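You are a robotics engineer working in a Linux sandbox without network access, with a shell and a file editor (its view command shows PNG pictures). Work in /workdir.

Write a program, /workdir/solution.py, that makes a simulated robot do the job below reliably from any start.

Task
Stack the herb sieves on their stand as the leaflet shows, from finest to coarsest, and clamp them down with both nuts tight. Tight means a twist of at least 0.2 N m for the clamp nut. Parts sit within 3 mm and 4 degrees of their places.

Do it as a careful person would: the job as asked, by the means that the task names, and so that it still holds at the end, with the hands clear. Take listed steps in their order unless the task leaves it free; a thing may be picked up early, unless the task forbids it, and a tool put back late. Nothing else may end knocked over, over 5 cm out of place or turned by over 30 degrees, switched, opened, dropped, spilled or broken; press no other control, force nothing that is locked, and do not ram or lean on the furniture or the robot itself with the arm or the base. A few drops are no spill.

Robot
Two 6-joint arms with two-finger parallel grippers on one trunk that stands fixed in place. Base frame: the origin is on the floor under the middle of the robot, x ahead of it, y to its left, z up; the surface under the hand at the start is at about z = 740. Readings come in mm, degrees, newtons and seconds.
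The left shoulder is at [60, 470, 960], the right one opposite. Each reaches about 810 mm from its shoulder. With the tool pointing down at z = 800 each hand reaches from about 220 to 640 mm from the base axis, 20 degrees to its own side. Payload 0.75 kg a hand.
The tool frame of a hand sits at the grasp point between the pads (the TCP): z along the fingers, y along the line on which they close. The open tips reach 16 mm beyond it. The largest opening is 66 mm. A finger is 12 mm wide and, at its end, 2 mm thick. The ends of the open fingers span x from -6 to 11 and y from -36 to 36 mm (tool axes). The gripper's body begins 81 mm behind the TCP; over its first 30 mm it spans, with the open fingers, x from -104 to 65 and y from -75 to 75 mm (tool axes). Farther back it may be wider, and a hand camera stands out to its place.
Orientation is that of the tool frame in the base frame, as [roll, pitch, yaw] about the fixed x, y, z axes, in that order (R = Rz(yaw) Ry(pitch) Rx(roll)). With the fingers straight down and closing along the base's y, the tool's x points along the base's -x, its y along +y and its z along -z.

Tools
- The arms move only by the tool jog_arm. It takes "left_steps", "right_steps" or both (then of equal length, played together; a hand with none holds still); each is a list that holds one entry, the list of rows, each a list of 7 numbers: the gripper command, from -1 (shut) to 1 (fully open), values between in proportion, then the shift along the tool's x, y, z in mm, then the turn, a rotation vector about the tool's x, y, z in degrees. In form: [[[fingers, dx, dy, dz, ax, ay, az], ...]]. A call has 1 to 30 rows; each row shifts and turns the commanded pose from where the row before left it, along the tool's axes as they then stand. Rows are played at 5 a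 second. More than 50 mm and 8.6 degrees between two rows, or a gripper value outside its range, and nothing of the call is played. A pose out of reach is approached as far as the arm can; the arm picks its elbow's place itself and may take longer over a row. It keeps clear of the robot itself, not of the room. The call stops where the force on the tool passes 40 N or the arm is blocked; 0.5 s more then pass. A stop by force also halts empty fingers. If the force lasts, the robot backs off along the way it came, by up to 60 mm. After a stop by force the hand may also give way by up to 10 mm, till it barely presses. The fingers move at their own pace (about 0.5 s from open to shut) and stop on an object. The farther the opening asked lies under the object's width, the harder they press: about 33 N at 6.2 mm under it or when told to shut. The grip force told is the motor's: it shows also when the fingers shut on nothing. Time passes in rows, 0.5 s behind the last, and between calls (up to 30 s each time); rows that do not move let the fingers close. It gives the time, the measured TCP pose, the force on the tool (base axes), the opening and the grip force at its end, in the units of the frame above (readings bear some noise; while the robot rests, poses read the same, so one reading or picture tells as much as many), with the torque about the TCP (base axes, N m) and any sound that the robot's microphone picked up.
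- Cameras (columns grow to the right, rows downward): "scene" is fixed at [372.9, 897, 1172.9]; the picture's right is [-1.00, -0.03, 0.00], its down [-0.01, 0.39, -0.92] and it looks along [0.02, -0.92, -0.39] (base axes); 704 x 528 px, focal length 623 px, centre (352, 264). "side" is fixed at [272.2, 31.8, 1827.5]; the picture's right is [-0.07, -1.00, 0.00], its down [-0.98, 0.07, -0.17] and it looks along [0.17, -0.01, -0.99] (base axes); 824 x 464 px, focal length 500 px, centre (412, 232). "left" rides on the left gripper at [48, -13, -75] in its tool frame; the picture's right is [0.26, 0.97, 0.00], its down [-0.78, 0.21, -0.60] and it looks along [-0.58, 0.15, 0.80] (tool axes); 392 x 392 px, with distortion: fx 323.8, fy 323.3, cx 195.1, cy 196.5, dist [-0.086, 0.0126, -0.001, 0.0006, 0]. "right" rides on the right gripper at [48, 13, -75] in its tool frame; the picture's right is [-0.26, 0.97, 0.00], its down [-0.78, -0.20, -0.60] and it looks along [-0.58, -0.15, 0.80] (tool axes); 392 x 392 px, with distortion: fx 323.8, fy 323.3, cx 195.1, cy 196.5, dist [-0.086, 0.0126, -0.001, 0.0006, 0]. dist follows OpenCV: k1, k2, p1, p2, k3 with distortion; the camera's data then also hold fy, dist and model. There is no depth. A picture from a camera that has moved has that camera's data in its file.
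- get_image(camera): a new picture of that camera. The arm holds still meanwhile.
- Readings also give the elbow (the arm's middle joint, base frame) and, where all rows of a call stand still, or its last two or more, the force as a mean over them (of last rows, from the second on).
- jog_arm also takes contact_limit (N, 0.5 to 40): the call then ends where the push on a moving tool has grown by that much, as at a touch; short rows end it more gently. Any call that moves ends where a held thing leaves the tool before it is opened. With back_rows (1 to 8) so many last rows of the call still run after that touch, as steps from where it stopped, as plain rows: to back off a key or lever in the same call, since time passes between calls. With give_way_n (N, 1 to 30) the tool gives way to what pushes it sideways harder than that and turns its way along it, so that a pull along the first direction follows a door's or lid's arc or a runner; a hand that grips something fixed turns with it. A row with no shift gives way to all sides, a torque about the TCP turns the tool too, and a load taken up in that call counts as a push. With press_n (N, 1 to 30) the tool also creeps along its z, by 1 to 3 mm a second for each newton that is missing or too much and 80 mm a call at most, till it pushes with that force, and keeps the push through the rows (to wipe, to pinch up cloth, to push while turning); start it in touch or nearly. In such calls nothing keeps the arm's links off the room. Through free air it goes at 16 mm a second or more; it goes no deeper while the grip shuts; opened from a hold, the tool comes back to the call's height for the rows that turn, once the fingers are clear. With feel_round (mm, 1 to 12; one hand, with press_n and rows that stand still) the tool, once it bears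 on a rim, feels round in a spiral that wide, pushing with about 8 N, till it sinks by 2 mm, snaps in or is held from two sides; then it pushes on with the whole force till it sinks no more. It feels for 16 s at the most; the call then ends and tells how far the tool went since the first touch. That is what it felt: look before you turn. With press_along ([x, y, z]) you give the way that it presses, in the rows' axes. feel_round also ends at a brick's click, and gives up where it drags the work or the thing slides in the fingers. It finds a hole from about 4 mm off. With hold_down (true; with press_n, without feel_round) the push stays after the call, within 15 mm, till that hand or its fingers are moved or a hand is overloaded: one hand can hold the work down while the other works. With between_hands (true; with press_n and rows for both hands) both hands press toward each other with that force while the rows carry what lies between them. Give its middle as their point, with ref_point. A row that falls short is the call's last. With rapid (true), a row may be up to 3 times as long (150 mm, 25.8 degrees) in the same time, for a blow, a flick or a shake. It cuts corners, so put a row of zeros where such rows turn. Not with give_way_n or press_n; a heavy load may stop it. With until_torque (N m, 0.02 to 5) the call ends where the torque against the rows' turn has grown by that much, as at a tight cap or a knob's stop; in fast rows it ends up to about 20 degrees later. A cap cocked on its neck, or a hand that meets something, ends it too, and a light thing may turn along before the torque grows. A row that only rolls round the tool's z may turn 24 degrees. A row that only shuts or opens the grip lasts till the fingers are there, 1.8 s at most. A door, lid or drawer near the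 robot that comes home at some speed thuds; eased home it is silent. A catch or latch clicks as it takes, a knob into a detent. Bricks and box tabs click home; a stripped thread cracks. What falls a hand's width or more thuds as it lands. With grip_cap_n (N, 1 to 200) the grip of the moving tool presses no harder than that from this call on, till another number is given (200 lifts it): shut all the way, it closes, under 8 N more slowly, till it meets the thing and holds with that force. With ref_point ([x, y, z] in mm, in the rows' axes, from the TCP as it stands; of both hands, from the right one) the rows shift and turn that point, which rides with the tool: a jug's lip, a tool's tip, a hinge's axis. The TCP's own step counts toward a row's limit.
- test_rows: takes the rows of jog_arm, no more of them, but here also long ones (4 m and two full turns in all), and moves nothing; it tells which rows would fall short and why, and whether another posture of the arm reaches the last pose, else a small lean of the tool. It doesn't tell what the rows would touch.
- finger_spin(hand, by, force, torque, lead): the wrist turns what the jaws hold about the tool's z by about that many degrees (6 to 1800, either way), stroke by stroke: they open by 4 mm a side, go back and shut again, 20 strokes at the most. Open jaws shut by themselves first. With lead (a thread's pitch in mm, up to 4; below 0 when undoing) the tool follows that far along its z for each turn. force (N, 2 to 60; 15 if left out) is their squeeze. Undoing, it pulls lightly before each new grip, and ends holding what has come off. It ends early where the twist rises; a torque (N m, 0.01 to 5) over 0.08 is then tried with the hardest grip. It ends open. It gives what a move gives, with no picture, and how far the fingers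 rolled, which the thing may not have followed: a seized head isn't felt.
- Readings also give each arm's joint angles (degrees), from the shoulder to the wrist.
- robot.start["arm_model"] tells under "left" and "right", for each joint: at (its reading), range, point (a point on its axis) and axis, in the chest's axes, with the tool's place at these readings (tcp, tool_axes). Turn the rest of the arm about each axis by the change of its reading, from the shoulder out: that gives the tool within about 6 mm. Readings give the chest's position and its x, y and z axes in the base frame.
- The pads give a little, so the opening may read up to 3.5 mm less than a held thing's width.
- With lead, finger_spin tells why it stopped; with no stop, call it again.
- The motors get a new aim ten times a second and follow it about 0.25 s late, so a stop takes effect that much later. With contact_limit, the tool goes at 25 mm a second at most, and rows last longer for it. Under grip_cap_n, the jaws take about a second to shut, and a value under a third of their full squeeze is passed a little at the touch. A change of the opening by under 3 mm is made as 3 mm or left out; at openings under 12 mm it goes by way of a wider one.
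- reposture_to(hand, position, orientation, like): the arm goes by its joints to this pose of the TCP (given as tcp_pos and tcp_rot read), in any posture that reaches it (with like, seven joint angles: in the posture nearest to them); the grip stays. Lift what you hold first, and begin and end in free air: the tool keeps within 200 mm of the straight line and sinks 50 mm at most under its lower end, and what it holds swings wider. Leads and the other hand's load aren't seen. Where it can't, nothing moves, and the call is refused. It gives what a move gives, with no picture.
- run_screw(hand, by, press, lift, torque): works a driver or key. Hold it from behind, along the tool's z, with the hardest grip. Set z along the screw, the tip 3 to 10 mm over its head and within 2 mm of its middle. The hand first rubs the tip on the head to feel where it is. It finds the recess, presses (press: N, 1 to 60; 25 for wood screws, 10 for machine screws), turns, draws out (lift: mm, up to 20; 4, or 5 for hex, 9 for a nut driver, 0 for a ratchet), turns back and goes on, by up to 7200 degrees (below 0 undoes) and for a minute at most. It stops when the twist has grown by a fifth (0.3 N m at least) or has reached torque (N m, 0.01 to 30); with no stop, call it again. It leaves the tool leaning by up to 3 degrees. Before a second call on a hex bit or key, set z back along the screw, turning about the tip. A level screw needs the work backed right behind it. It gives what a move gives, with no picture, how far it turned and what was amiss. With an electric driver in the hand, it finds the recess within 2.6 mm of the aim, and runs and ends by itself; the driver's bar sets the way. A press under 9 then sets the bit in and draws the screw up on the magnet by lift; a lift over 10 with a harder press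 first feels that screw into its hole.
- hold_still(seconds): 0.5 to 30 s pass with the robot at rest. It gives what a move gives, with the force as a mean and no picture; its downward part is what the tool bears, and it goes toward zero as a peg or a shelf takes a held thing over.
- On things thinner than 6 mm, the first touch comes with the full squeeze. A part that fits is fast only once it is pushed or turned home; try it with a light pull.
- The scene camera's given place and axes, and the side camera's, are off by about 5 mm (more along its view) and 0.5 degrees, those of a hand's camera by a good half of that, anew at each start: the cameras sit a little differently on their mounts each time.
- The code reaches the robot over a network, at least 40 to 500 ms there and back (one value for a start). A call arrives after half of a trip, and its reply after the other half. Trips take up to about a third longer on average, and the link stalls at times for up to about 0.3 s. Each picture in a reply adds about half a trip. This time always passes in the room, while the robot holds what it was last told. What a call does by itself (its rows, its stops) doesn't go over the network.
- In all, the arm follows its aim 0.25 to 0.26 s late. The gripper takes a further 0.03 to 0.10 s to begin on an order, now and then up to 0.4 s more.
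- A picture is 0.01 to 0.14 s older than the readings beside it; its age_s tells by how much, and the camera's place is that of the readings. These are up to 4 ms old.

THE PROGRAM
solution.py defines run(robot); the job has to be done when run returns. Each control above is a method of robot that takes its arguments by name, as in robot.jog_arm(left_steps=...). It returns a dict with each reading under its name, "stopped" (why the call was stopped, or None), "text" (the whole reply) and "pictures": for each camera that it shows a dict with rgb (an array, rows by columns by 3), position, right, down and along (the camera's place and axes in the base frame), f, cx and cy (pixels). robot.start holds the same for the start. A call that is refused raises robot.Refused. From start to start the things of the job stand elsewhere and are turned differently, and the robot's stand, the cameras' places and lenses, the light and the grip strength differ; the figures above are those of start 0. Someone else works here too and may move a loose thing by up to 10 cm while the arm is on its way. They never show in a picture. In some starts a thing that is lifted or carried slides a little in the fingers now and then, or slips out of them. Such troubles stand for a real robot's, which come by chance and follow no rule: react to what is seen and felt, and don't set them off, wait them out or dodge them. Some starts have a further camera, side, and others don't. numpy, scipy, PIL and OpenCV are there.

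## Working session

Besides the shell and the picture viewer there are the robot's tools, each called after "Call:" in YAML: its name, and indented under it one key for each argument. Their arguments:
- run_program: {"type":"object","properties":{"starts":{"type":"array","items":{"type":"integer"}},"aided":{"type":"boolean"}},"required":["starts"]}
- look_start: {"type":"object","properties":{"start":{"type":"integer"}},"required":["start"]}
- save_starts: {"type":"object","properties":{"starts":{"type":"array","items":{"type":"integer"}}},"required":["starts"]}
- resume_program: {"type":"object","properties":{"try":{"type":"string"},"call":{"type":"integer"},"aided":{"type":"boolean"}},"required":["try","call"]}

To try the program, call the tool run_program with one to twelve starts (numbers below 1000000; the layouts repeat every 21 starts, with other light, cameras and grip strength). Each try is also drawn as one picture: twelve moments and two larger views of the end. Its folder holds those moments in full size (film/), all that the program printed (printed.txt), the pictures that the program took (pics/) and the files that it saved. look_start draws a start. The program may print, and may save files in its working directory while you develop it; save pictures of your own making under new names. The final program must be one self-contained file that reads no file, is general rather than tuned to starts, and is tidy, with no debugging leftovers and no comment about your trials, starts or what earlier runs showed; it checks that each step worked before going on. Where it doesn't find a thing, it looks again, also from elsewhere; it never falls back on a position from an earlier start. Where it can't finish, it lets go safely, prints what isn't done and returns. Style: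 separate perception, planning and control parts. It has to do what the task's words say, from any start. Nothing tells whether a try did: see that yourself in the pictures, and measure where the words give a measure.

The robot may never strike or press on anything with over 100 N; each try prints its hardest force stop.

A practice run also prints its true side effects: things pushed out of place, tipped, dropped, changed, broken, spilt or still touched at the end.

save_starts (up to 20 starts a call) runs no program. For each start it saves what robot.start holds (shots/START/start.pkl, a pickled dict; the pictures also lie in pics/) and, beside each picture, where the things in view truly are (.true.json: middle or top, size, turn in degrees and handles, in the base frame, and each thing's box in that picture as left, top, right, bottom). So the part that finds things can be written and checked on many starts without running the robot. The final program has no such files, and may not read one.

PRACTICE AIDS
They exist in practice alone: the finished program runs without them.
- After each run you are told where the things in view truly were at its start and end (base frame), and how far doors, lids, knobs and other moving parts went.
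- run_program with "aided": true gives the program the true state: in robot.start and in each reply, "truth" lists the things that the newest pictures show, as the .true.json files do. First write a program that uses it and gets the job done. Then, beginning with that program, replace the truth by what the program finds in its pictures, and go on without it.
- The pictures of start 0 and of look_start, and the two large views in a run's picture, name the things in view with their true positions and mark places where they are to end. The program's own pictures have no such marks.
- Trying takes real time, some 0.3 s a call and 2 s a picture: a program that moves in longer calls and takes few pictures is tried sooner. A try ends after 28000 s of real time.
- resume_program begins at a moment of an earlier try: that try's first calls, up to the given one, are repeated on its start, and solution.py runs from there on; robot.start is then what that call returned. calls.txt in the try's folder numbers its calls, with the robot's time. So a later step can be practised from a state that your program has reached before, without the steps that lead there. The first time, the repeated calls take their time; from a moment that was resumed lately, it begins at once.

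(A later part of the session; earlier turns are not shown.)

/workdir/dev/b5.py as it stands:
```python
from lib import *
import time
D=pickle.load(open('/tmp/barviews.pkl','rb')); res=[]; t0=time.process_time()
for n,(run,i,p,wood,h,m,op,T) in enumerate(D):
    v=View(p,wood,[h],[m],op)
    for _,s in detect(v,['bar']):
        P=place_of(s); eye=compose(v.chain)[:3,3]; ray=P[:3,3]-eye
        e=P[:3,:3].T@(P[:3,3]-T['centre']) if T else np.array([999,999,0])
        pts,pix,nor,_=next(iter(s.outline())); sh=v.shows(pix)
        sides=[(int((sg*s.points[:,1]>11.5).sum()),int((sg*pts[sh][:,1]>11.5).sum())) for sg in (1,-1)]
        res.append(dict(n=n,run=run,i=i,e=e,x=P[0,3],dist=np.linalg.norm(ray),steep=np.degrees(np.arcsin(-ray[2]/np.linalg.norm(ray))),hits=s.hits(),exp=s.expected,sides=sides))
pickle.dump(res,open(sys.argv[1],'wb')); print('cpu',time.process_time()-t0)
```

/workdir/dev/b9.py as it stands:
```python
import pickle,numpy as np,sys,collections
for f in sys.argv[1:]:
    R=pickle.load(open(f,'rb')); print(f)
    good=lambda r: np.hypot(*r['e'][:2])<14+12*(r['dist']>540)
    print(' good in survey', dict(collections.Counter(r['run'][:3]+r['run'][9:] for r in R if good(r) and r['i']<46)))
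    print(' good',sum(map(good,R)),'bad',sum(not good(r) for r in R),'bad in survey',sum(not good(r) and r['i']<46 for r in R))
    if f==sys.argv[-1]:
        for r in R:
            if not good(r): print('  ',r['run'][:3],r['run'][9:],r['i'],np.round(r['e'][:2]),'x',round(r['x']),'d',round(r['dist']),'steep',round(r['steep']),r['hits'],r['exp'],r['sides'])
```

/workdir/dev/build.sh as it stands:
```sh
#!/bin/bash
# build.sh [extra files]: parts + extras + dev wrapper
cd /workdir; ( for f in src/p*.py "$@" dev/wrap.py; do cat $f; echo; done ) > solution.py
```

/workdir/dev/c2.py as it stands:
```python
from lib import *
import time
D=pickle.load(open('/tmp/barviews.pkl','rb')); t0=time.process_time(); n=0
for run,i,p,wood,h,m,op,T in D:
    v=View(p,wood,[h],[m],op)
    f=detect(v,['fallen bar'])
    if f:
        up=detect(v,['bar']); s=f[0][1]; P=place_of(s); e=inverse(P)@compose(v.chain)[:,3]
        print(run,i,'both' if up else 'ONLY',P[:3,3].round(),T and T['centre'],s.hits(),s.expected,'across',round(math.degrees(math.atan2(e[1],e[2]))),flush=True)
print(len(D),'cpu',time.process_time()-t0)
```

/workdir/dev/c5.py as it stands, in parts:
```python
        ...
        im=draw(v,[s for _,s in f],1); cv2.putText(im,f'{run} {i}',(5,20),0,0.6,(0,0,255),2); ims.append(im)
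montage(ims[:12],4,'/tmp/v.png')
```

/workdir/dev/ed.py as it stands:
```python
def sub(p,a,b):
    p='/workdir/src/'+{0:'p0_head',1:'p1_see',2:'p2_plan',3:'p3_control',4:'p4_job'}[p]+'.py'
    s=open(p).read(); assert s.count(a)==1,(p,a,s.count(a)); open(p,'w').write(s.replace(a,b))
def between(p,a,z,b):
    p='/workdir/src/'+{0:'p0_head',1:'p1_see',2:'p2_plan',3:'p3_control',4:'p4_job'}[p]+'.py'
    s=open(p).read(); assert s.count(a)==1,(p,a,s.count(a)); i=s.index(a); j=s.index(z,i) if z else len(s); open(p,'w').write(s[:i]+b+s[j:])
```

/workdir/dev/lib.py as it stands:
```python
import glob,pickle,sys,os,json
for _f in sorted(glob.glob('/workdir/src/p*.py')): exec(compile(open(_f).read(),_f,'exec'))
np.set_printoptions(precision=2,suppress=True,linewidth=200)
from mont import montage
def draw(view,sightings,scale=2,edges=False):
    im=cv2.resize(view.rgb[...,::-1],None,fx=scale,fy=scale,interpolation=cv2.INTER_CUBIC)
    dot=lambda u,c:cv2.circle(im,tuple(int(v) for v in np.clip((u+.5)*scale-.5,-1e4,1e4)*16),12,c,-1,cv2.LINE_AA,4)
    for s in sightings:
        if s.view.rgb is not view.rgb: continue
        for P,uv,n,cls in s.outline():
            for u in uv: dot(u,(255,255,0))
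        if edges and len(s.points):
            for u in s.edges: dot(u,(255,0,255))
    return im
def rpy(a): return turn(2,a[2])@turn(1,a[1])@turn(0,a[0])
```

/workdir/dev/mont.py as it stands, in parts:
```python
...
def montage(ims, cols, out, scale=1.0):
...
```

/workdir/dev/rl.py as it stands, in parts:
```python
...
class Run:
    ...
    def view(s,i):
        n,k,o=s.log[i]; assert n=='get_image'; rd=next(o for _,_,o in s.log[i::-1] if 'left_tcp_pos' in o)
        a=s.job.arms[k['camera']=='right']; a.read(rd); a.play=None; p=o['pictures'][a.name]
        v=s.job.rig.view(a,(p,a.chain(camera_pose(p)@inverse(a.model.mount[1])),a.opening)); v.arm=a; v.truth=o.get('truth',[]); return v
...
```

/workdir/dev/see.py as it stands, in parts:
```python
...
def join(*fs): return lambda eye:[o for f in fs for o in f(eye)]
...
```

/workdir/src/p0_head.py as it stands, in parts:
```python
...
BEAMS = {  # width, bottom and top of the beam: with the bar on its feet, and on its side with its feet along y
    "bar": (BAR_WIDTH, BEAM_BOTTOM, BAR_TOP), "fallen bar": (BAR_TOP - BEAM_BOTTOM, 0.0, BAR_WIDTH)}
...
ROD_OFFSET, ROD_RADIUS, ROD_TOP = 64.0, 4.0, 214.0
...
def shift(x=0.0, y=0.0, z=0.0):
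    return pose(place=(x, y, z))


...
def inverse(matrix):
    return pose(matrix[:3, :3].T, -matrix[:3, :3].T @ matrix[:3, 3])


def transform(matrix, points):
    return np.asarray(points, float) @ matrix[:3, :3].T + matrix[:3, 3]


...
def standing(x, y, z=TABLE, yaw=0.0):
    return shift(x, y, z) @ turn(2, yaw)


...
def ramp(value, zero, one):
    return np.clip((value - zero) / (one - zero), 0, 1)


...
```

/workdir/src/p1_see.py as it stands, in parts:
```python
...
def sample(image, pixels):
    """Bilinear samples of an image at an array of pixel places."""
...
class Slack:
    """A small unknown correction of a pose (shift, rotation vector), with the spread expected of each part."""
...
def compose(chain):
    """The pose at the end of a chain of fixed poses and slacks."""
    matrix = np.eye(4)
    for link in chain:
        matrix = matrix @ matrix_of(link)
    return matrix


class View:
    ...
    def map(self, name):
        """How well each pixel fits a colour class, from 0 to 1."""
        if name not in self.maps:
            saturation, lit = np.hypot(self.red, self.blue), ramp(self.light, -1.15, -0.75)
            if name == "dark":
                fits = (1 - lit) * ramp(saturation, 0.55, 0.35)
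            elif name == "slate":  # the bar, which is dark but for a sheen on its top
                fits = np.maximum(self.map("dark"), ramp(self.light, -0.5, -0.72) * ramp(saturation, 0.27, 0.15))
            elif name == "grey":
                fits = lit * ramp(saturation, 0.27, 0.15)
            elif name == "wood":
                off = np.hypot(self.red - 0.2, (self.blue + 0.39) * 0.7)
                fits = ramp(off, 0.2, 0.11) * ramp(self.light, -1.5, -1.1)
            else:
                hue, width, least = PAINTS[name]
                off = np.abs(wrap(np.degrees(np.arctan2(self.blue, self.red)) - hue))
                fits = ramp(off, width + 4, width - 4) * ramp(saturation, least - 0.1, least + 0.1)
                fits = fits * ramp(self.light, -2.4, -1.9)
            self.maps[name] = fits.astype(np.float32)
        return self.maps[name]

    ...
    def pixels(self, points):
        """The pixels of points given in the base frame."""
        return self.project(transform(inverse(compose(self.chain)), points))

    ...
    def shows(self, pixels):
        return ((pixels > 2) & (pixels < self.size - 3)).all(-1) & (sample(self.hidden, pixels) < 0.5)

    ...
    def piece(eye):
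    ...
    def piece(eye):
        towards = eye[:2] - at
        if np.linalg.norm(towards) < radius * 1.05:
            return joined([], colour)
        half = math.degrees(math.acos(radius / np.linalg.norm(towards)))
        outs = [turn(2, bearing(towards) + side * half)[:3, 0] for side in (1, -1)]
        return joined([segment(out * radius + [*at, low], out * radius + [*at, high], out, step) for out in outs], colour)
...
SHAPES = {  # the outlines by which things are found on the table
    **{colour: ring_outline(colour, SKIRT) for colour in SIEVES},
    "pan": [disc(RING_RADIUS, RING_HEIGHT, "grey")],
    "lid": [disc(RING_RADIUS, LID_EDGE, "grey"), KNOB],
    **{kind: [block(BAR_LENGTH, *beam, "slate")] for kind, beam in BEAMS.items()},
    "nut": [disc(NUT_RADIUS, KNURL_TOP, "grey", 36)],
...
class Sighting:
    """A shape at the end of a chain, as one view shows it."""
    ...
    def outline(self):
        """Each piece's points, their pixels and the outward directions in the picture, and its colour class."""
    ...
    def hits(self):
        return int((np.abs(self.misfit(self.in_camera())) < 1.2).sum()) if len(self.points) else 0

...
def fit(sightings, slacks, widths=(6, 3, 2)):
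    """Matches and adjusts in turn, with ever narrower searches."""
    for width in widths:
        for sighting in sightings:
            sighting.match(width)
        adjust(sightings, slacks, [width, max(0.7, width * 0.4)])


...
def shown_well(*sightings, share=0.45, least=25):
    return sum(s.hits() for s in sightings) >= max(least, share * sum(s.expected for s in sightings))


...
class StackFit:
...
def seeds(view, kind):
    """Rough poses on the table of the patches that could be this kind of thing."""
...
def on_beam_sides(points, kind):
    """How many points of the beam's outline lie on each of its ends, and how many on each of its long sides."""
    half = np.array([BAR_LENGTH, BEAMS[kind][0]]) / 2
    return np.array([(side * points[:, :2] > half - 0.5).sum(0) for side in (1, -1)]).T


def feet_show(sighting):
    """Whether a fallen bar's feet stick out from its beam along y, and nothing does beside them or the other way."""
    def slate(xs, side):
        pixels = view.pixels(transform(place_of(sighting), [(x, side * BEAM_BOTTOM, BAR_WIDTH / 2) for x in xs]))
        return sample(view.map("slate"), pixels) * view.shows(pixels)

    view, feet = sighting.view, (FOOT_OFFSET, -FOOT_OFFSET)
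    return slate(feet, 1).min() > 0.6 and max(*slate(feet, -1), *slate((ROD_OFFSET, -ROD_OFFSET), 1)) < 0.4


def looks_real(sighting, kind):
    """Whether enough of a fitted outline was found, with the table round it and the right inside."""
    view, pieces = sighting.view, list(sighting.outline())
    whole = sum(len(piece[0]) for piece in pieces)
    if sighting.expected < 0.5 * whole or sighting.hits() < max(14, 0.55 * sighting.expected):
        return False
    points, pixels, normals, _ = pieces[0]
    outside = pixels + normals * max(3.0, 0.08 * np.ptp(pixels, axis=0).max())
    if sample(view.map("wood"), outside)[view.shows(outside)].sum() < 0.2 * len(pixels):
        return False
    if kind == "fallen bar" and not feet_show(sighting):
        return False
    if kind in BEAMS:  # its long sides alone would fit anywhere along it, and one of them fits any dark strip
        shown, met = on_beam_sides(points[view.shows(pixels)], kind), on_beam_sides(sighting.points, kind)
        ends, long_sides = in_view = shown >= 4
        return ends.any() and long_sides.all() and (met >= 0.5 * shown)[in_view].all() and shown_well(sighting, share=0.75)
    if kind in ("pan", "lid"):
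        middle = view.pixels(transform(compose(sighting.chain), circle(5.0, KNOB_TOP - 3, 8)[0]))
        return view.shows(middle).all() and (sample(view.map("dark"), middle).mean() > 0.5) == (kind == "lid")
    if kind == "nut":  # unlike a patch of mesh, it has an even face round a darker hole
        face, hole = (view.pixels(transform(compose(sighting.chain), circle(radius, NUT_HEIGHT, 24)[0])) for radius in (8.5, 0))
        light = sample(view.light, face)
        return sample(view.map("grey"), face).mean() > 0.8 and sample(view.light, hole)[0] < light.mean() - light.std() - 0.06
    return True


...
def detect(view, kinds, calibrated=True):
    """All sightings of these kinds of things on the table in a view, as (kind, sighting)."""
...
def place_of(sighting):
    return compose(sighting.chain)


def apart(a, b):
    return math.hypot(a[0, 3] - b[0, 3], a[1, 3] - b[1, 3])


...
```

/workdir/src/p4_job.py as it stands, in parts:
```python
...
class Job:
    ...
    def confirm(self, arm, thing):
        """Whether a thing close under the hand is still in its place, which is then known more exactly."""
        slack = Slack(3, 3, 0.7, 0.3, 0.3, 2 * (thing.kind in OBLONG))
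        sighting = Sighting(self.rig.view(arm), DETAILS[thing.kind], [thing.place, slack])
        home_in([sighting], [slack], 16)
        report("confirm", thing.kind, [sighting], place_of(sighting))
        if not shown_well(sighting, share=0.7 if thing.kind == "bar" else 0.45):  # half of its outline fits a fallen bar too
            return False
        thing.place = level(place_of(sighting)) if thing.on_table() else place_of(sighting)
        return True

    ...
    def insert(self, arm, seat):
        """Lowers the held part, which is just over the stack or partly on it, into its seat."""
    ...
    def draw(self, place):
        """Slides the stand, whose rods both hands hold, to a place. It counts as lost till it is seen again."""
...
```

Call:
run_program:
  starts: [2,13,9]
  aided: true

```text
start 2: the program ran to its end; ended at 1406 s after 614 calls; force stops 0; side effects: none; picture: runs/045_start2/film.png
truly, at the start (base frame, mm): catch pan middle [324.0, -124.0, 753.0], turned -150.0 degrees; green sieve middle [320.0, 238.0, 753.0], turned 168.0 degrees; red sieve middle [412.0, 426.0, 753.0], turned 42.0 degrees; blue sieve middle [434.0, -393.0, 753.0], turned 66.0 degrees; yellow sieve middle [641.0, 330.0, 753.0], turned -109.0 degrees; purple sieve middle [674.0, 194.0, 753.0], turned -169.0 degrees; orange sieve middle [321.0, 56.0, 753.0], turned 58.0 degrees; sieve lid middle [591.0, -227.0, 753.0], turned 108.0 degrees; clamp bar middle [420.0, 71.0, 755.0], turned -88.0 degrees; clamp nut middle [523.0, 320.0, 749.0], turned -60.0 degrees; clamp nut middle [610.0, 84.0, 749.0], turned 88.0 degrees; sieve stand middle [520.0, 80.0, 847.0], turned -90.0 degrees
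truly, at the end (base frame, mm): catch pan middle [324.0, -124.0, 753.0], turned -150.0 degrees; green sieve middle [320.0, 238.0, 753.0], turned 168.0 degrees; red sieve middle [412.0, 426.0, 753.0], turned 42.0 degrees; blue sieve middle [434.0, -393.0, 753.0], turned 66.0 degrees; yellow sieve middle [641.0, 330.0, 753.0], turned -109.0 degrees; purple sieve middle [674.0, 194.0, 753.0], turned -169.0 degrees; orange sieve middle [319.0, 49.0, 753.0], turned 59.0 degrees; sieve lid middle [591.0, -227.0, 753.0], turned 108.0 degrees; clamp bar middle [436.0, 68.0, 752.0], turned -88.0 degrees; clamp nut middle [523.0, 320.0, 749.0], turned -60.0 degrees; clamp nut middle [610.0, 84.0, 749.0], turned 88.0 degrees
67 TOPPLED 1 [([436.0, 68.0, 752.0], 90, -88.0)]
Trying again, because the bar is not to be found.
Trying again, because the bar is not to be found.
Trying again, because the bar is not to be found.
Trying again, because the bar is not to be found.
Trying again, because the bar is not to be found.
Trying again, because the bar is not to be found.
Trying again, because the bar is not to be found.
Stopped because the bar is not to be found. Not done: told, topple, told, topple, told.
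calls 614 pics 300 cpu 483

start 13: the program ran to its end; ended at 300 s after 160 calls; force stops 0; side effects: none; picture: runs/045_start13/film.png
truly, at the start (base frame, mm): catch pan middle [359.0, -307.0, 753.0], turned -62.0 degrees; green sieve middle [273.0, 175.0, 753.0], turned 53.0 degrees; red sieve middle [343.0, 336.0, 753.0], turned -119.0 degrees; blue sieve middle [601.0, -144.0, 753.0], turned -79.0 degrees; yellow sieve middle [591.0, 345.0, 753.0], turned 117.0 degrees; purple sieve middle [657.0, 136.0, 753.0], turned 95.0 degrees; orange sieve middle [316.0, -62.0, 753.0], turned 168.0 degrees; sieve lid middle [441.0, -165.0, 753.0], turned -172.0 degrees; clamp bar middle [432.0, 32.0, 755.0], turned -87.0 degrees; clamp nut middle [541.0, 195.0, 749.0], turned 52.0 degrees; clamp nut middle [600.0, -256.0, 749.0], turned 47.0 degrees; sieve stand middle [520.0, 30.0, 847.0], turned -90.0 degrees; leaflet middle [798.0, -158.0, 873.0], turned -81.0 degrees
truly, at the end (base frame, mm): catch pan middle [359.0, -307.0, 753.0], turned -62.0 degrees; green sieve middle [273.0, 175.0, 753.0], turned 53.0 degrees; red sieve middle [343.0, 336.0, 753.0], turned -119.0 degrees; blue sieve middle [601.0, -144.0, 753.0], turned -79.0 degrees; yellow sieve middle [591.0, 345.0, 753.0], turned 117.0 degrees; purple sieve middle [657.0, 136.0, 753.0], turned 95.0 degrees; orange sieve middle [316.0, -62.0, 753.0], turned 168.0 degrees; sieve lid middle [441.0, -165.0, 753.0], turned -172.0 degrees; clamp bar middle [330.0, 35.0, 755.0], turned -176.0 degrees; clamp nut middle [541.0, 195.0, 749.0], turned 52.0 degrees; clamp nut middle [600.0, -256.0, 749.0], turned 47.0 degrees; sieve stand middle [520.0, 30.0, 847.0], turned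 -90.0 degrees
65 TOPPLED 1 [([409.0, 33.0, 752.0], 90, -90.0)]
Trying again, because a move was stopped: stopped in row 7 (left hand): the held thing left the tool; the commanded pose is now the measured one.
101 meet [344.8   2.1 859.2] [([342.0, 5.0, 860.0], 45, -89.0)]
107 aside right 23.2 [([340.0, 5.0, 858.0], 45, -91.0)]
121 NOW [340.  10. 740.] [([335.0, 14.0, 755.0], 0, -179.0)]
136 TOPPLED 1 [([333.0, 29.0, 755.0], 0, -175.0)]
139 NOW [336.6  24.4 740. ] [([333.0, 29.0, 755.0], 0, -175.0)]
156 TOPPLED 1 [([330.0, 35.0, 755.0], 0, -176.0)]
159 NOW [333.5  29.9 740. ] [([330.0, 35.0, 755.0], 0, -176.0)]
The sieves are stacked and clamped.
calls 160 pics 51 cpu 56

start 9: the program ran to its end; ended at 392 s after 208 calls; force stops 0; side effects: none; picture: runs/045_start9/film.png
truly, at the start (base frame, mm): catch pan middle [497.0, -246.0, 753.0], turned 99.0 degrees; green sieve middle [324.0, 129.0, 753.0], turned 83.0 degrees; red sieve middle [510.0, 229.0, 753.0], turned -99.0 degrees; blue sieve middle [561.0, -364.0, 753.0], turned 90.0 degrees; yellow sieve middle [683.0, 259.0, 753.0], turned 113.0 degrees; purple sieve middle [693.0, 114.0, 753.0], turned 106.0 degrees; orange sieve middle [567.0, -129.0, 753.0], turned 170.0 degrees; sieve lid middle [609.0, -239.0, 753.0], turned 169.0 degrees; clamp bar middle [368.0, -126.0, 755.0], turned -169.0 degrees; clamp nut middle [418.0, 265.0, 749.0], turned -132.0 degrees; clamp nut middle [332.0, -66.0, 749.0], turned 78.0 degrees; sieve stand middle [520.0, 30.0, 847.0], turned -90.0 degrees
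truly, at the end (base frame, mm): catch pan middle [497.0, -246.0, 753.0], turned 99.0 degrees; green sieve middle [324.0, 129.0, 753.0], turned 83.0 degrees; red sieve middle [510.0, 229.0, 753.0], turned -99.0 degrees; blue sieve middle [561.0, -364.0, 753.0], turned 90.0 degrees; yellow sieve middle [683.0, 259.0, 753.0], turned 113.0 degrees; purple sieve middle [693.0, 114.0, 753.0], turned 106.0 degrees; orange sieve middle [567.0, -129.0, 753.0], turned 170.0 degrees; sieve lid middle [609.0, -239.0, 753.0], turned 169.0 degrees; clamp bar middle [327.0, -171.0, 755.0], turned -45.0 degrees; clamp nut middle [418.0, 265.0, 749.0], turned -132.0 degrees; clamp nut middle [319.0, -72.0, 749.0], turned 89.0 degrees; sieve stand middle [520.0, 30.0, 847.0], turned -90.0 degrees; leaflet middle [781.0, -211.0, 873.0], turned -90.0 degrees
65 TOPPLED 1 [([369.0, -126.0, 755.0], 0, -168.0)]
68 NOW [ 370.5 -125.3  740. ] [([369.0, -126.0, 755.0], 0, -168.0)]
83 TOPPLED -1 [([372.0, -143.0, 752.0], 90, -170.0)]
102 meet [312.    1.2 859.9] [([312.0, 0.0, 859.0], 45, -89.0)]
108 aside left 23.3 [([311.0, 0.0, 859.0], 45, -89.0)]
118 NOW [330.  -0. 740.] [([329.0, 0.0, 755.0], 0, -135.0)]
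134 TOPPLED 1 [([334.0, -2.0, 752.0], 90, -146.0)]
192 meet [ 313.7 -168.6  867. ] [([315.0, -170.0, 863.0], 65, -90.0)]
197 aside right 23.3 [([312.0, -169.0, 869.0], 65, -92.0)]
207 NOW [ 330. -170.  740.] [([327.0, -171.0, 755.0], 0, -45.0)]
The sieves are stacked and clamped.
calls 208 pics 72 cpu 78
```

```bash
cd /workdir/dev && cat > c7.py <<'P'
from rl import *
ims=[]
for run,a,b,n in (('045_start2',67,100,7),('045_start9',135,180,8)):
    R=Run(run); c=0
    for i in range(a,b):
        if R.log[i][0]=='get_image' and R.log[i][1]['camera'] in('left','right') and c<n:
            v=R.view(i); T=[t for t in v.truth if t['name']=='clamp bar']
            if not T: continue
            c+=1; f=detect(v,BEAMS); txt=[]; ss=[]
            for flip in(0,180):
                P=standing(*T[0]['centre'][:2],yaw=T[0]['yaw']+flip)@shift(0,-10.5); sl=Slack(4,4,1,.3,.3,2); s=Sighting(v,SHAPES['fallen bar'],[P,sl]); fit([s],[sl],(8,5,3,2))
                pts,pix,_,_=next(iter(s.outline())); e=inverse(place_of(s))@compose(v.chain)[:,3]
                sm=lambda xs,side:sample(v.map('slate'),v.pixels(transform(place_of(s),[(x,side*21,12) for x in xs]))).round(1)
                ss.append((s.hits(),s,f"{s.hits()}/{s.expected} real {looks_real(s,'fallen bar')} feet {sm((25,-25),1)} mirror {sm((25,-25),-1)} ends {sm((64,-64),1)} sides {on_beam_sides(s.points,'fallen bar').tolist()} of {on_beam_sides(pts[v.shows(pix)],'fallen bar').tolist()} across {math.degrees(math.atan2(e[1],e[2])):.0f} seeds {sum(apart(g,P)<70 for g in seeds(v,'fallen bar'))}"))
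            _,s,t=max(ss,key=lambda x:x[0]); print(run,i,[k for k,_ in f],t)
            im=draw(v,[s],1); cv2.putText(im,f'{i} '+','.join(k for k,_ in f),(5,20),0,0.6,(0,0,255),2); ims.append(im)
montage(ims,5,'/tmp/v.png')
P
python3 c7.py
```

```text
045_start2 70 [] 56/92 real False feet [1. 1.] mirror [0.2 0. ] ends [0. 0.] sides [[7, 7], [30, 23]] of [[7, 7], [44, 44]] across 17 seeds 1
045_start2 72 [] 54/92 real False feet [1. 1.] mirror [0.9 0.1] ends [0. 0.] sides [[7, 7], [31, 20]] of [[7, 7], [44, 44]] across 27 seeds 1
045_start2 74 [] 42/92 real False feet [1. 1.] mirror [0.7 0. ] ends [0. 0.] sides [[7, 6], [28, 17]] of [[7, 7], [49, 39]] across 30 seeds 1
045_start2 76 [] 0/0 real False feet [1. 1.] mirror [0. 1.] ends [1. 1.] sides [[0, 0], [0, 0]] of [[0, 0], [0, 0]] across -20 seeds 0
045_start2 78 [] 58/92 real False feet [1. 1.] mirror [0.4 0.1] ends [0. 0.] sides [[6, 7], [38, 18]] of [[7, 7], [49, 39]] across 24 seeds 1
045_start2 80 [] 15/35 real False feet [0. 1.] mirror [0. 0.] ends [0. 1.] sides [[0, 5], [3, 17]] of [[0, 5], [3, 28]] across 21 seeds 1
045_start2 82 [] 0/0 real False feet [0. 0.] mirror [0. 0.] ends [0. 0.] sides [[0, 0], [0, 0]] of [[0, 0], [0, 0]] across 7 seeds 0
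045_start9 138 [] 79/92 real False feet [1. 1.] mirror [0.6 0.9] ends [0.2 0.1] sides [[7, 7], [34, 42]] of [[7, 7], [44, 44]] across 55 seeds 1
045_start9 141 [] 82/92 real False feet [1. 1.] mirror [0.8 0.9] ends [0.7 0.7] sides [[7, 7], [42, 37]] of [[7, 7], [49, 39]] across 57 seeds 1
045_start9 144 [] 72/92 real True feet [1. 1.] mirror [0.2 0.2] ends [0. 0.] sides [[7, 4], [29, 42]] of [[7, 7], [44, 44]] across 52 seeds 0
045_start9 146 [] 13/13 real False feet [1. 0.] mirror [1. 0.] ends [0. 0.] sides [[3, 0], [13, 0]] of [[3, 0], [13, 0]] across 30 seeds 1
045_start9 148 [] 45/54 real False feet [1. 1.] mirror [0.1 1. ] ends [0. 0.] sides [[7, 7], [26, 15]] of [[7, 7], [33, 17]] across 23 seeds 1
045_start9 150 [] 0/0 real False feet [0. 0.] mirror [0. 0.] ends [0. 0.] sides [[0, 0], [0, 0]] of [[0, 0], [0, 0]] across -26 seeds 0
045_start9 152 [] 0/0 real False feet [0. 0.] mirror [0. 0.] ends [0. 0.] sides [[0, 0], [0, 0]] of [[0, 0], [0, 0]] across -1 seeds 0
045_start9 154 [] 0/0 real False feet [0. 0.] mirror [0. 0.] ends [0. 0.] sides [[0, 0], [0, 0]] of [[0, 0], [0, 0]] across -32 seeds 0
```

View /tmp/v.png

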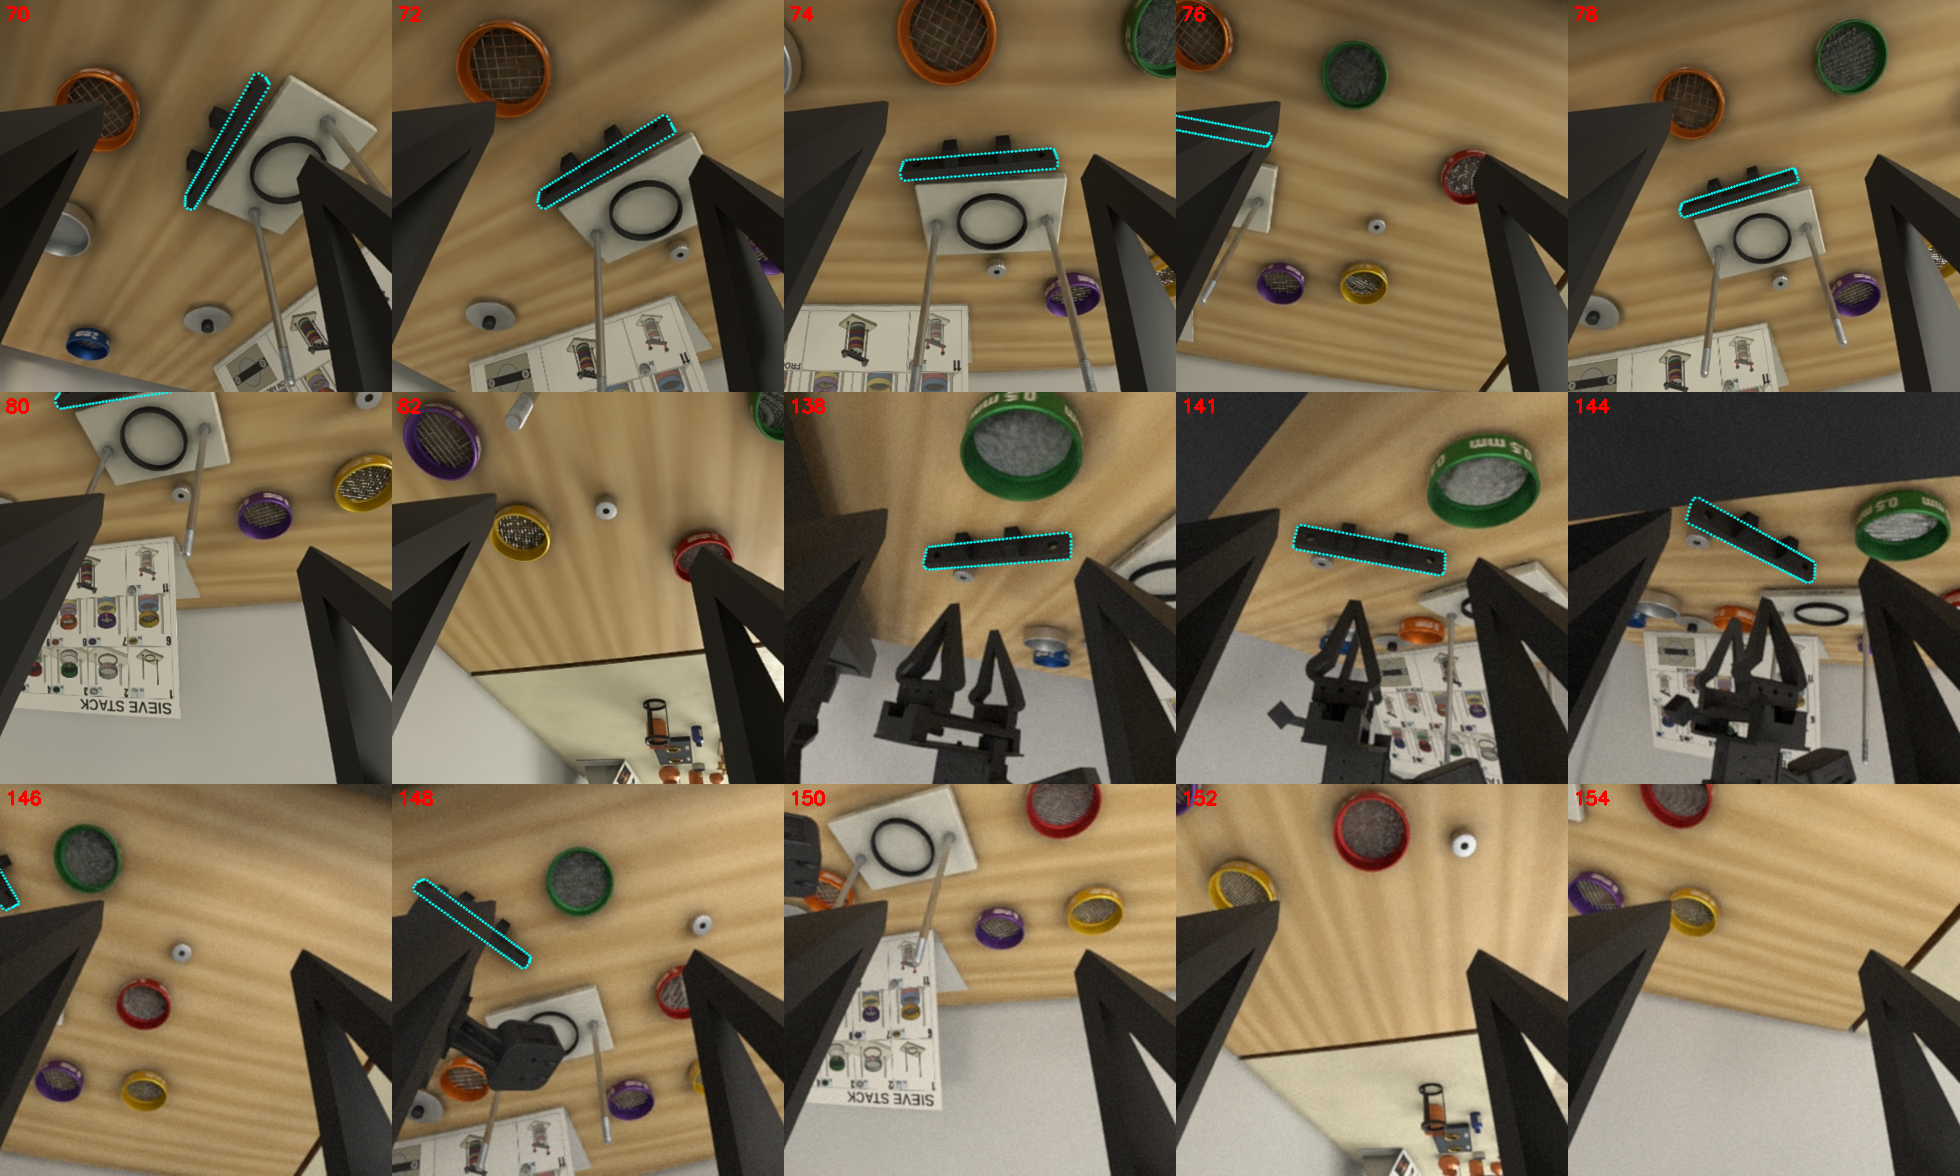

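```bash
cd /workdir/dev && (nohup python3 b5.py /tmp/base.pkl > /tmp/base.txt 2>&1 &) ; sleep 6; cd /workdir; python3 - <<'P'
import sys; sys.path.insert(0,'/workdir/dev')
from ed import *
sub(1,'''            elif name == "slate":  # the bar, which is dark but for a sheen on its top
                fits = np.maximum(self.map("dark"), ramp(self.light, -0.5, -0.72) * ramp(saturation, 0.27, 0.15))
''','''            elif name == "slate":  # the bar, which is darker than wood in shade but for a sheen on its top
                sheen = ramp(self.light, -0.5, -0.72) * ramp(saturation, 0.27, 0.15)
                fits = np.maximum(self.map("dark") * (1 - self.map("wood")), sheen)
''')
P
cd dev; python3 c7.py | cut -c1-200 | grep -v " 0/0"; python3 - <<'P'
from rl import *
R=Run('045_start2'); v=R.view(74)
im=np.hstack([v.rgb[...,::-1]]+[cv2.cvtColor((np.clip(x,0,1)*255).astype(np.uint8),cv2.COLOR_GRAY2BGR) for x in (v.map('dark'),v.map('slate'),v.map('wood'))])
for y in range(135,185,2): print(y,v.rgb[y,200],round(float(v.light[y,200]),2),round(float(v.red[y,200]),2),round(float(v.blue[y,200]),2),end=' | ')
cv2.imwrite('/tmp/v.png',im)
P
```

```text
045_start2 70 ['fallen bar'] 70/92 real True feet [1. 1.] mirror [0.1 0. ] ends [0. 0.] sides [[6, 5], [28, 40]] of [[7, 7], [44, 44]] across 17 seeds 1
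045_start2 72 [] 66/92 real False feet [1. 1.] mirror [0.9 0.1] ends [0. 0.] sides [[7, 7], [34, 29]] of [[7, 7], [44, 44]] across 26 seeds 1
045_start2 74 [] 64/92 real False feet [1. 1.] mirror [0.8 0. ] ends [0. 0.] sides [[7, 7], [41, 21]] of [[7, 7], [49, 39]] across 30 seeds 1
045_start2 78 [] 76/92 real False feet [1. 1.] mirror [0.4 0.1] ends [0. 0.] sides [[5, 7], [40, 34]] of [[7, 7], [49, 39]] across 24 seeds 1
045_start2 80 [] 17/33 real False feet [0. 1.] mirror [0. 0.] ends [0.  0.8] sides [[0, 5], [3, 17]] of [[0, 5], [3, 27]] across 20 seeds 1
045_start9 138 [] 78/92 real False feet [1. 1.] mirror [0.6 0.9] ends [0. 0.] sides [[6, 7], [34, 42]] of [[7, 7], [44, 44]] across 55 seeds 1
045_start9 141 [] 81/92 real False feet [1. 1.] mirror [0.8 0.8] ends [0.  0.3] sides [[7, 6], [43, 36]] of [[7, 7], [49, 39]] across 57 seeds 1
045_start9 144 [] 71/92 real True feet [1. 1.] mirror [0.1 0.1] ends [0. 0.] sides [[6, 4], [27, 43]] of [[7, 7], [44, 44]] across 52 seeds 0
045_start9 146 [] 11/13 real False feet [1. 0.] mirror [0.8 0. ] ends [0. 0.] sides [[1, 0], [11, 0]] of [[3, 0], [13, 0]] across 30 seeds 1
045_start9 148 [] 43/54 real False feet [1. 1.] mirror [0. 1.] ends [0. 0.] sides [[6, 7], [25, 15]] of [[7, 7], [33, 17]] across 23 seeds 1
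135 [108  89  58] -0.18 0.19 -0.34 | 137 [100  82  54] -0.25 0.19 -0.32 | 139 [94 77 53] -0.33 0.18 -0.31 | 141 [82 68 45] -0.43 0.17 -0.32 | 143 [76 64 42] -0.52 0.16 -0.32 | 145 [70 59 39] -0.59 0.16 -0.32 | 147 [66 55 37] -0.65 0.17 -0.31 | 149 [60 49 32] -0.75 0.17 -0.32 | 151 [52 43 29] -0.89 0.17 -0.3 | 153 [39 32 21] -1.22 0.18 -0.31 | 155 [18 13  7] -1.76 0.22 -0.37 | 157 [18 14  9] -1.79 0.18 -0.29 | 159 [20 16 10] -1.71 0.16 -0.28 | 161 [22 18 12] -1.62 0.16 -0.22 | 163 [24 20 15] -1.55 0.13 -0.16 | 165 [38 36 33] -1.23 0.04 -0.04 | 167 [40 39 36] -1.12 0.01 -0.02 | 169 [40 39 36] -1.11 0.02 -0.01 | 171 [41 39 36] -1.1 0.02 -0.01 | 173 [41 40 36] -1.2 0.04 -0.05 | 175 [23 20 13] -1.35 0.09 -0.18 | 177 [44 40 31] -1.04 0.07 -0.17 | 179 [54 51 41] -0.86 0.05 -0.15 | 181 [91 87 73] -0.31 0.04 -0.1 | 183 [149 144 125] 0.08 0.03 -0.08 | 
```

```bash
cd /workdir; python3 - <<'P'
import sys; sys.path.insert(0,'/workdir/dev')
from ed import *
sub(1,'''    return slate(feet, 1).min() > 0.6 and max(*slate(feet, -1), *slate((ROD_OFFSET, -ROD_OFFSET), 1)) < 0.4
''','''    return slate(feet, 1).min() > 0.6 and np.mean([slate(feet, -1), slate((ROD_OFFSET, -ROD_OFFSET), 1)]) < 0.4
''')
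sub(1,'''        return ends.any() and long_sides.all() and (met >= 0.5 * shown)[in_view].all() and shown_well(sighting, share=0.75)
''','''        whole = shown_well(sighting, share=0.75 if kind == "bar" else 0.66)  # a fallen bar's feet hide a part
        return whole and ends.any() and long_sides.all() and (met >= 0.5 * shown)[in_view].all()
''')
sub(1,'''    whole = sum(len(piece[0]) for piece in pieces)
    if sighting.expected < 0.5 * whole or''','''    if sighting.expected < 0.5 * sum(len(piece[0]) for piece in pieces) or''')
sub(1,'whole = shown_well(sighting, share=0.75 if','enough = shown_well(sighting, share=0.75 if')
sub(1,'return whole and ends.any()','return enough and ends.any()')
P
cd dev; python3 c7.py | cut -c1-120 | grep -v " 0/0"; timeout 500 python3 b5.py /tmp/new.pkl; cat /tmp/base.txt; python3 b9.py /tmp/base.pkl /tmp/new.pkl
```

```text
045_start2 70 ['fallen bar'] 70/92 real True feet [1. 1.] mirror [0.1 0. ] ends [0. 0.] sides [[6, 5], [28, 40]] of [[7,
045_start2 72 ['fallen bar'] 66/92 real True feet [1. 1.] mirror [0.9 0.1] ends [0. 0.] sides [[7, 7], [34, 29]] of [[7,
045_start2 74 ['fallen bar'] 64/92 real True feet [1. 1.] mirror [0.8 0. ] ends [0. 0.] sides [[7, 7], [41, 21]] of [[7,
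045_start2 78 ['fallen bar'] 76/92 real True feet [1. 1.] mirror [0.4 0.1] ends [0. 0.] sides [[5, 7], [40, 34]] of [[7,
045_start2 80 [] 17/33 real False feet [0. 1.] mirror [0. 0.] ends [0.  0.8] sides [[0, 5], [3, 17]] of [[0, 5], [3, 27]
045_start9 138 ['fallen bar'] 78/92 real True feet [1. 1.] mirror [0.6 0.9] ends [0. 0.] sides [[6, 7], [34, 42]] of [[7
045_start9 141 ['fallen bar'] 81/92 real False feet [1. 1.] mirror [0.8 0.8] ends [0.  0.3] sides [[7, 6], [43, 36]] of 
045_start9 144 [] 71/92 real True feet [1. 1.] mirror [0.1 0.1] ends [0. 0.] sides [[6, 4], [27, 43]] of [[7, 7], [44, 4
045_start9 146 [] 11/13 real False feet [1. 0.] mirror [0.8 0. ] ends [0. 0.] sides [[1, 0], [11, 0]] of [[3, 0], [13, 0
045_start9 148 [] 43/54 real False feet [1. 1.] mirror [0. 1.] ends [0. 0.] sides [[6, 7], [25, 15]] of [[7, 7], [33, 17
cpu 352.618029671
cpu 375.236573398
/tmp/base.pkl
 good in survey {'03330': 2, '03331': 3, '03332': 2, '03333': 3, '03334': 2, '03435': 2, '03436': 3, '03437': 5, '03438': 5, '03439': 5, '03521': 3, '03524': 2, '03526': 3, '03540': 1, '03541': 5, '03624': 2, '03626': 3, '03644': 3, '03646': 4}
 good 120 bad 6 bad in survey 1
/tmp/new.pkl
 good in survey {'03330': 2, '03331': 3, '03332': 2, '03333': 3, '03334': 3, '03435': 2, '03436': 3, '03437': 5, '03438': 5, '03439': 5, '03521': 3, '03524': 2, '03526': 5, '03540': 1, '03541': 5, '03624': 2, '03626': 6, '03644': 2, '03646': 4}
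 good 120 bad 7 bad in survey 1
   033 34 281 [-179.   16.] x 503 d 668 steep 26 72 92 [(41, 41), (38, 41)]
   033 34 284 [-180.   17.] x 503 d 667 steep 26 69 92 [(41, 41), (35, 41)]
   033 34 287 [-181.   16.] x 503 d 666 steep 26 69 92 [(41, 41), (36, 41)]
   033 34 290 [-182.   17.] x 502 d 665 steep 26 69 92 [(41, 41), (36, 41)]
   034 37 44 [-12.   7.] x 665 d 526 steep 21 87 92 [(40, 41), (41, 41)]
   035 41 191 [-22.  -0.] x 527 d 538 steep 21 50 61 [(20, 30), (26, 26)]
   035 41 194 [-21.  -1.] x 527 d 539 steep 21 48 61 [(20, 30), (26, 26)]
```

```bash
cd /workdir; grep -h "handover\|fallen\|!" runs/045_start13/report.txt runs/045_start9/report.txt | cut -c1-130; sed -i 's/^for run,i,p,wood,h,m,op,T in D:/for run,i,p,wood,h,m,op,T in [d for d in D if d[7]]:/' dev/c2.py; cd dev; (nohup python3 c2.py > /tmp/c2.txt 2>&1 &); cd ..; sleep 8; cat >> dev/topple.py <<'P'
TRIES=3
Job.steps=lambda s:[('survey',s.survey)]+[x for sign in (1,-1) for x in (('topple',s.topple,sign),('told',s.told))]
P
dev/build.sh dev/topple.py
```

```text
71 # handover left 46 [347.9  57.3 877.9] 0 0 1.696984480508382
74  confirm fallen bar 89/89 all 89/89 | err [-6.6 -3.7  1. ] at [409.0, 33.0, 752.0] tilt 90
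82 #   ! a move was stopped: stopped in row 7 (left hand): the held thing left the tool; the commanded pose is now the measured on
86 # handover left 46 [347.9  57.3 877.9] 0 0 1.6969844805083818
89  confirm fallen bar 91/91 all 91/91 | err [-5.9 -2.8  0.6] at [417.0, 35.0, 752.0] tilt 90
95  hand fallen bar 19/19 all 19/19 | err [-6.  -3.6 -1.1] at [416.0, 35.0, 802.0] tilt 90
86 # handover right 0 [312.3 -52.8 877.7] 35 0 2.082732487169306
89  confirm fallen bar 82/92 all 82/92 | err [ 3.6 -9.1  0.4] at [372.0, -143.0, 752.0] tilt 90
95  hand fallen bar 15/15 all 15/15 | err [ 3.6 -8.6  1.1] at [370.0, -143.0, 799.0] tilt 90
174 # handover left 20 [ 318.8 -119.4  884. ] 28 0 1.5535149430607271
178  confirm fallen bar 78/92 all 78/92 | err [ 6.8 -7.8  0.5] at [334.0, -2.0, 752.0] tilt 90
185  hand fallen bar 17/17 all 17/17 | err [ 7.2 -6.9  4. ] at [330.0, 1.0, 791.0] tilt 91
```

Call:
run_program:
  starts: [2,5]
  aided: true

```text
start 2: the program ran to its end; ended at 195 s after 88 calls; force stops 0; side effects: none; picture: runs/046_start2/film.png
truly, at the start (base frame, mm): catch pan middle [324.0, -124.0, 753.0], turned -150.0 degrees; green sieve middle [320.0, 238.0, 753.0], turned 168.0 degrees; red sieve middle [412.0, 426.0, 753.0], turned 42.0 degrees; blue sieve middle [434.0, -393.0, 753.0], turned 66.0 degrees; yellow sieve middle [641.0, 330.0, 753.0], turned -109.0 degrees; purple sieve middle [674.0, 194.0, 753.0], turned -169.0 degrees; orange sieve middle [321.0, 56.0, 753.0], turned 58.0 degrees; sieve lid middle [591.0, -227.0, 753.0], turned 108.0 degrees; clamp bar middle [420.0, 71.0, 755.0], turned -88.0 degrees; clamp nut middle [523.0, 320.0, 749.0], turned -60.0 degrees; clamp nut middle [610.0, 84.0, 749.0],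 turned 88.0 degrees; sieve stand middle [520.0, 80.0, 847.0], turned -90.0 degrees
truly, at the end (base frame, mm): catch pan middle [324.0, -124.0, 753.0], turned -150.0 degrees; green sieve middle [320.0, 238.0, 753.0], turned 168.0 degrees; red sieve middle [412.0, 426.0, 753.0], turned 42.0 degrees; blue sieve middle [434.0, -393.0, 753.0], turned 66.0 degrees; yellow sieve middle [641.0, 330.0, 753.0], turned -109.0 degrees; purple sieve middle [674.0, 194.0, 753.0], turned -169.0 degrees; orange sieve middle [321.0, 51.0, 753.0], turned 56.0 degrees; sieve lid middle [591.0, -227.0, 753.0], turned 108.0 degrees; clamp bar middle [397.0, 49.0, 755.0], turned -64.0 degrees; clamp nut middle [523.0, 320.0, 749.0], turned -60.0 degrees; clamp nut middle [610.0, 84.0, 749.0], turned 88.0 degrees; sieve stand middle [520.0, 80.0, 847.0], turned -90.0 degrees
66 TOPPLED 1 [([418.0, 66.0, 755.0], 0, -62.0)]
69 NOW [412.6  66.7 740. ] [([418.0, 66.0, 755.0], 0, -62.0)]
84 TOPPLED 1 [([397.0, 49.0, 755.0], 0, -64.0)]
87 NOW [392.   49.5 740. ] [([397.0, 49.0, 755.0], 0, -64.0)]
The sieves are stacked and clamped.
calls 88 pics 34 cpu 56

start 5: the program ran to its end; ended at 134 s after 47 calls; force stops 0; side effects: none; picture: runs/046_start5/film.png
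truly, at the start (base frame, mm): catch pan middle [405.0, -459.0, 753.0], turned -168.0 degrees; green sieve middle [387.0, -208.0, 753.0], turned -124.0 degrees; red sieve middle [446.0, 274.0, 753.0], turned -72.0 degrees; blue sieve middle [620.0, -418.0, 753.0], turned 175.0 degrees; yellow sieve middle [479.0, 121.0, 753.0], turned 179.0 degrees; purple sieve middle [536.0, -8.0, 753.0], turned -114.0 degrees; orange sieve middle [360.0, -335.0, 753.0], turned 150.0 degrees; sieve lid middle [493.0, -578.0, 753.0], turned -89.0 degrees; clamp bar middle [653.0, -165.0, 755.0], turned -103.0 degrees; clamp nut middle [386.0, 4.0, 749.0], turned -66.0 degrees; clamp nut middle [618.0, -292.0, 749.0], turned -114.0 degrees; sieve stand middle [520.0, -170.0, 847.0], turned -90.0 degrees
truly, at the end (base frame, mm): catch pan middle [405.0, -459.0, 753.0], turned -168.0 degrees; green sieve middle [387.0, -208.0, 753.0], turned -124.0 degrees; red sieve middle [446.0, 274.0, 753.0], turned -72.0 degrees; blue sieve middle [620.0, -418.0, 753.0], turned 175.0 degrees; yellow sieve middle [479.0, 121.0, 753.0], turned 179.0 degrees; purple sieve middle [536.0, -8.0, 753.0], turned -114.0 degrees; orange sieve middle [360.0, -335.0, 753.0], turned 150.0 degrees; sieve lid middle [493.0, -578.0, 753.0], turned -89.0 degrees; clamp bar middle [653.0, -165.0, 755.0], turned -103.0 degrees; clamp nut middle [386.0, 4.0, 749.0], turned -66.0 degrees; clamp nut middle [618.0, -292.0, 749.0], turned -114.0 degrees; cooling coil middle [340.0, 750.0, 793.0], turned -90.0 degrees; tall tripod middle [535.0, 665.0, 789.0], turned -90.0 degrees; sieve stand middle [520.0, -170.0, 847.0], turned -90.0 degrees; parts block middle [340.0, 750.0, 750.0], turned -90.0 degrees
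Traceback (most recent call last):
  File "solution.py", line 2525, in run
    try: _run(ROBOT)
         ~~~~^^^^^^^
  File "solution.py", line 2462, in run
    job.persist(*step)
    ~~~~~~~~~~~^^^^^^^
  File "solution.py", line 2443, in persist
    return step(*arguments)
  File "solution.py", line 2481, in topple
    move,sign,roll=next((m,x,r) for r in (58,50,44) for x in signs for m in sorted(picks(s.world,s.arms,bar,True),key=lambda m:m.cost)
                   ~~~~^^^^^^^^^^^^^^^^^^^^^^^^^^^^^^^^^^^^^^^^^^^^^^^^^^^^^^^^^^^^^^^^^^^^^^^^^^^^^^^^^^^^^^^^^^^^^^^^^^^^^^^^^^^^^^^
StopIteration

calls 47 pics 26 cpu 47
```

```bash
cd /workdir; cat /tmp/c2.txt | tail -30; ls; cat dev/final.sh; wc -l src/*
```

```text
033_start31 177 ONLY [660. 385. 740.] [400.0, -195.0, 755.0] 71 92 across 5
__pycache__
dev
pics
runs
shots
solution.py
src
src_v1
src_v2
src_v3
src_v4
src_v5
src_v6_before
src_v7
start0
v
#!/bin/bash
# final.sh: the parts without the development hooks
cd /workdir; python3 - <<'P'
import glob,re
s='\n\n'.join(open(f).read().strip('\n')+'\n' for f in sorted(glob.glob('src/p*.py')))
s=re.sub(r'(?m)^ +(note|report)\(.*\n','',s)
s=s.replace('job = begin(robot)','job = Job(robot)').replace('        if count < job.done: continue\n','').replace('        job.done = count + 1; checkpoint(job)\n','')
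open('solution.py','w').write(s)
P
   139 src/p0_head.py
   712 src/p1_see.py
   621 src/p2_plan.py
   255 src/p3_control.py
   737 src/p4_job.py
  2464 total
```

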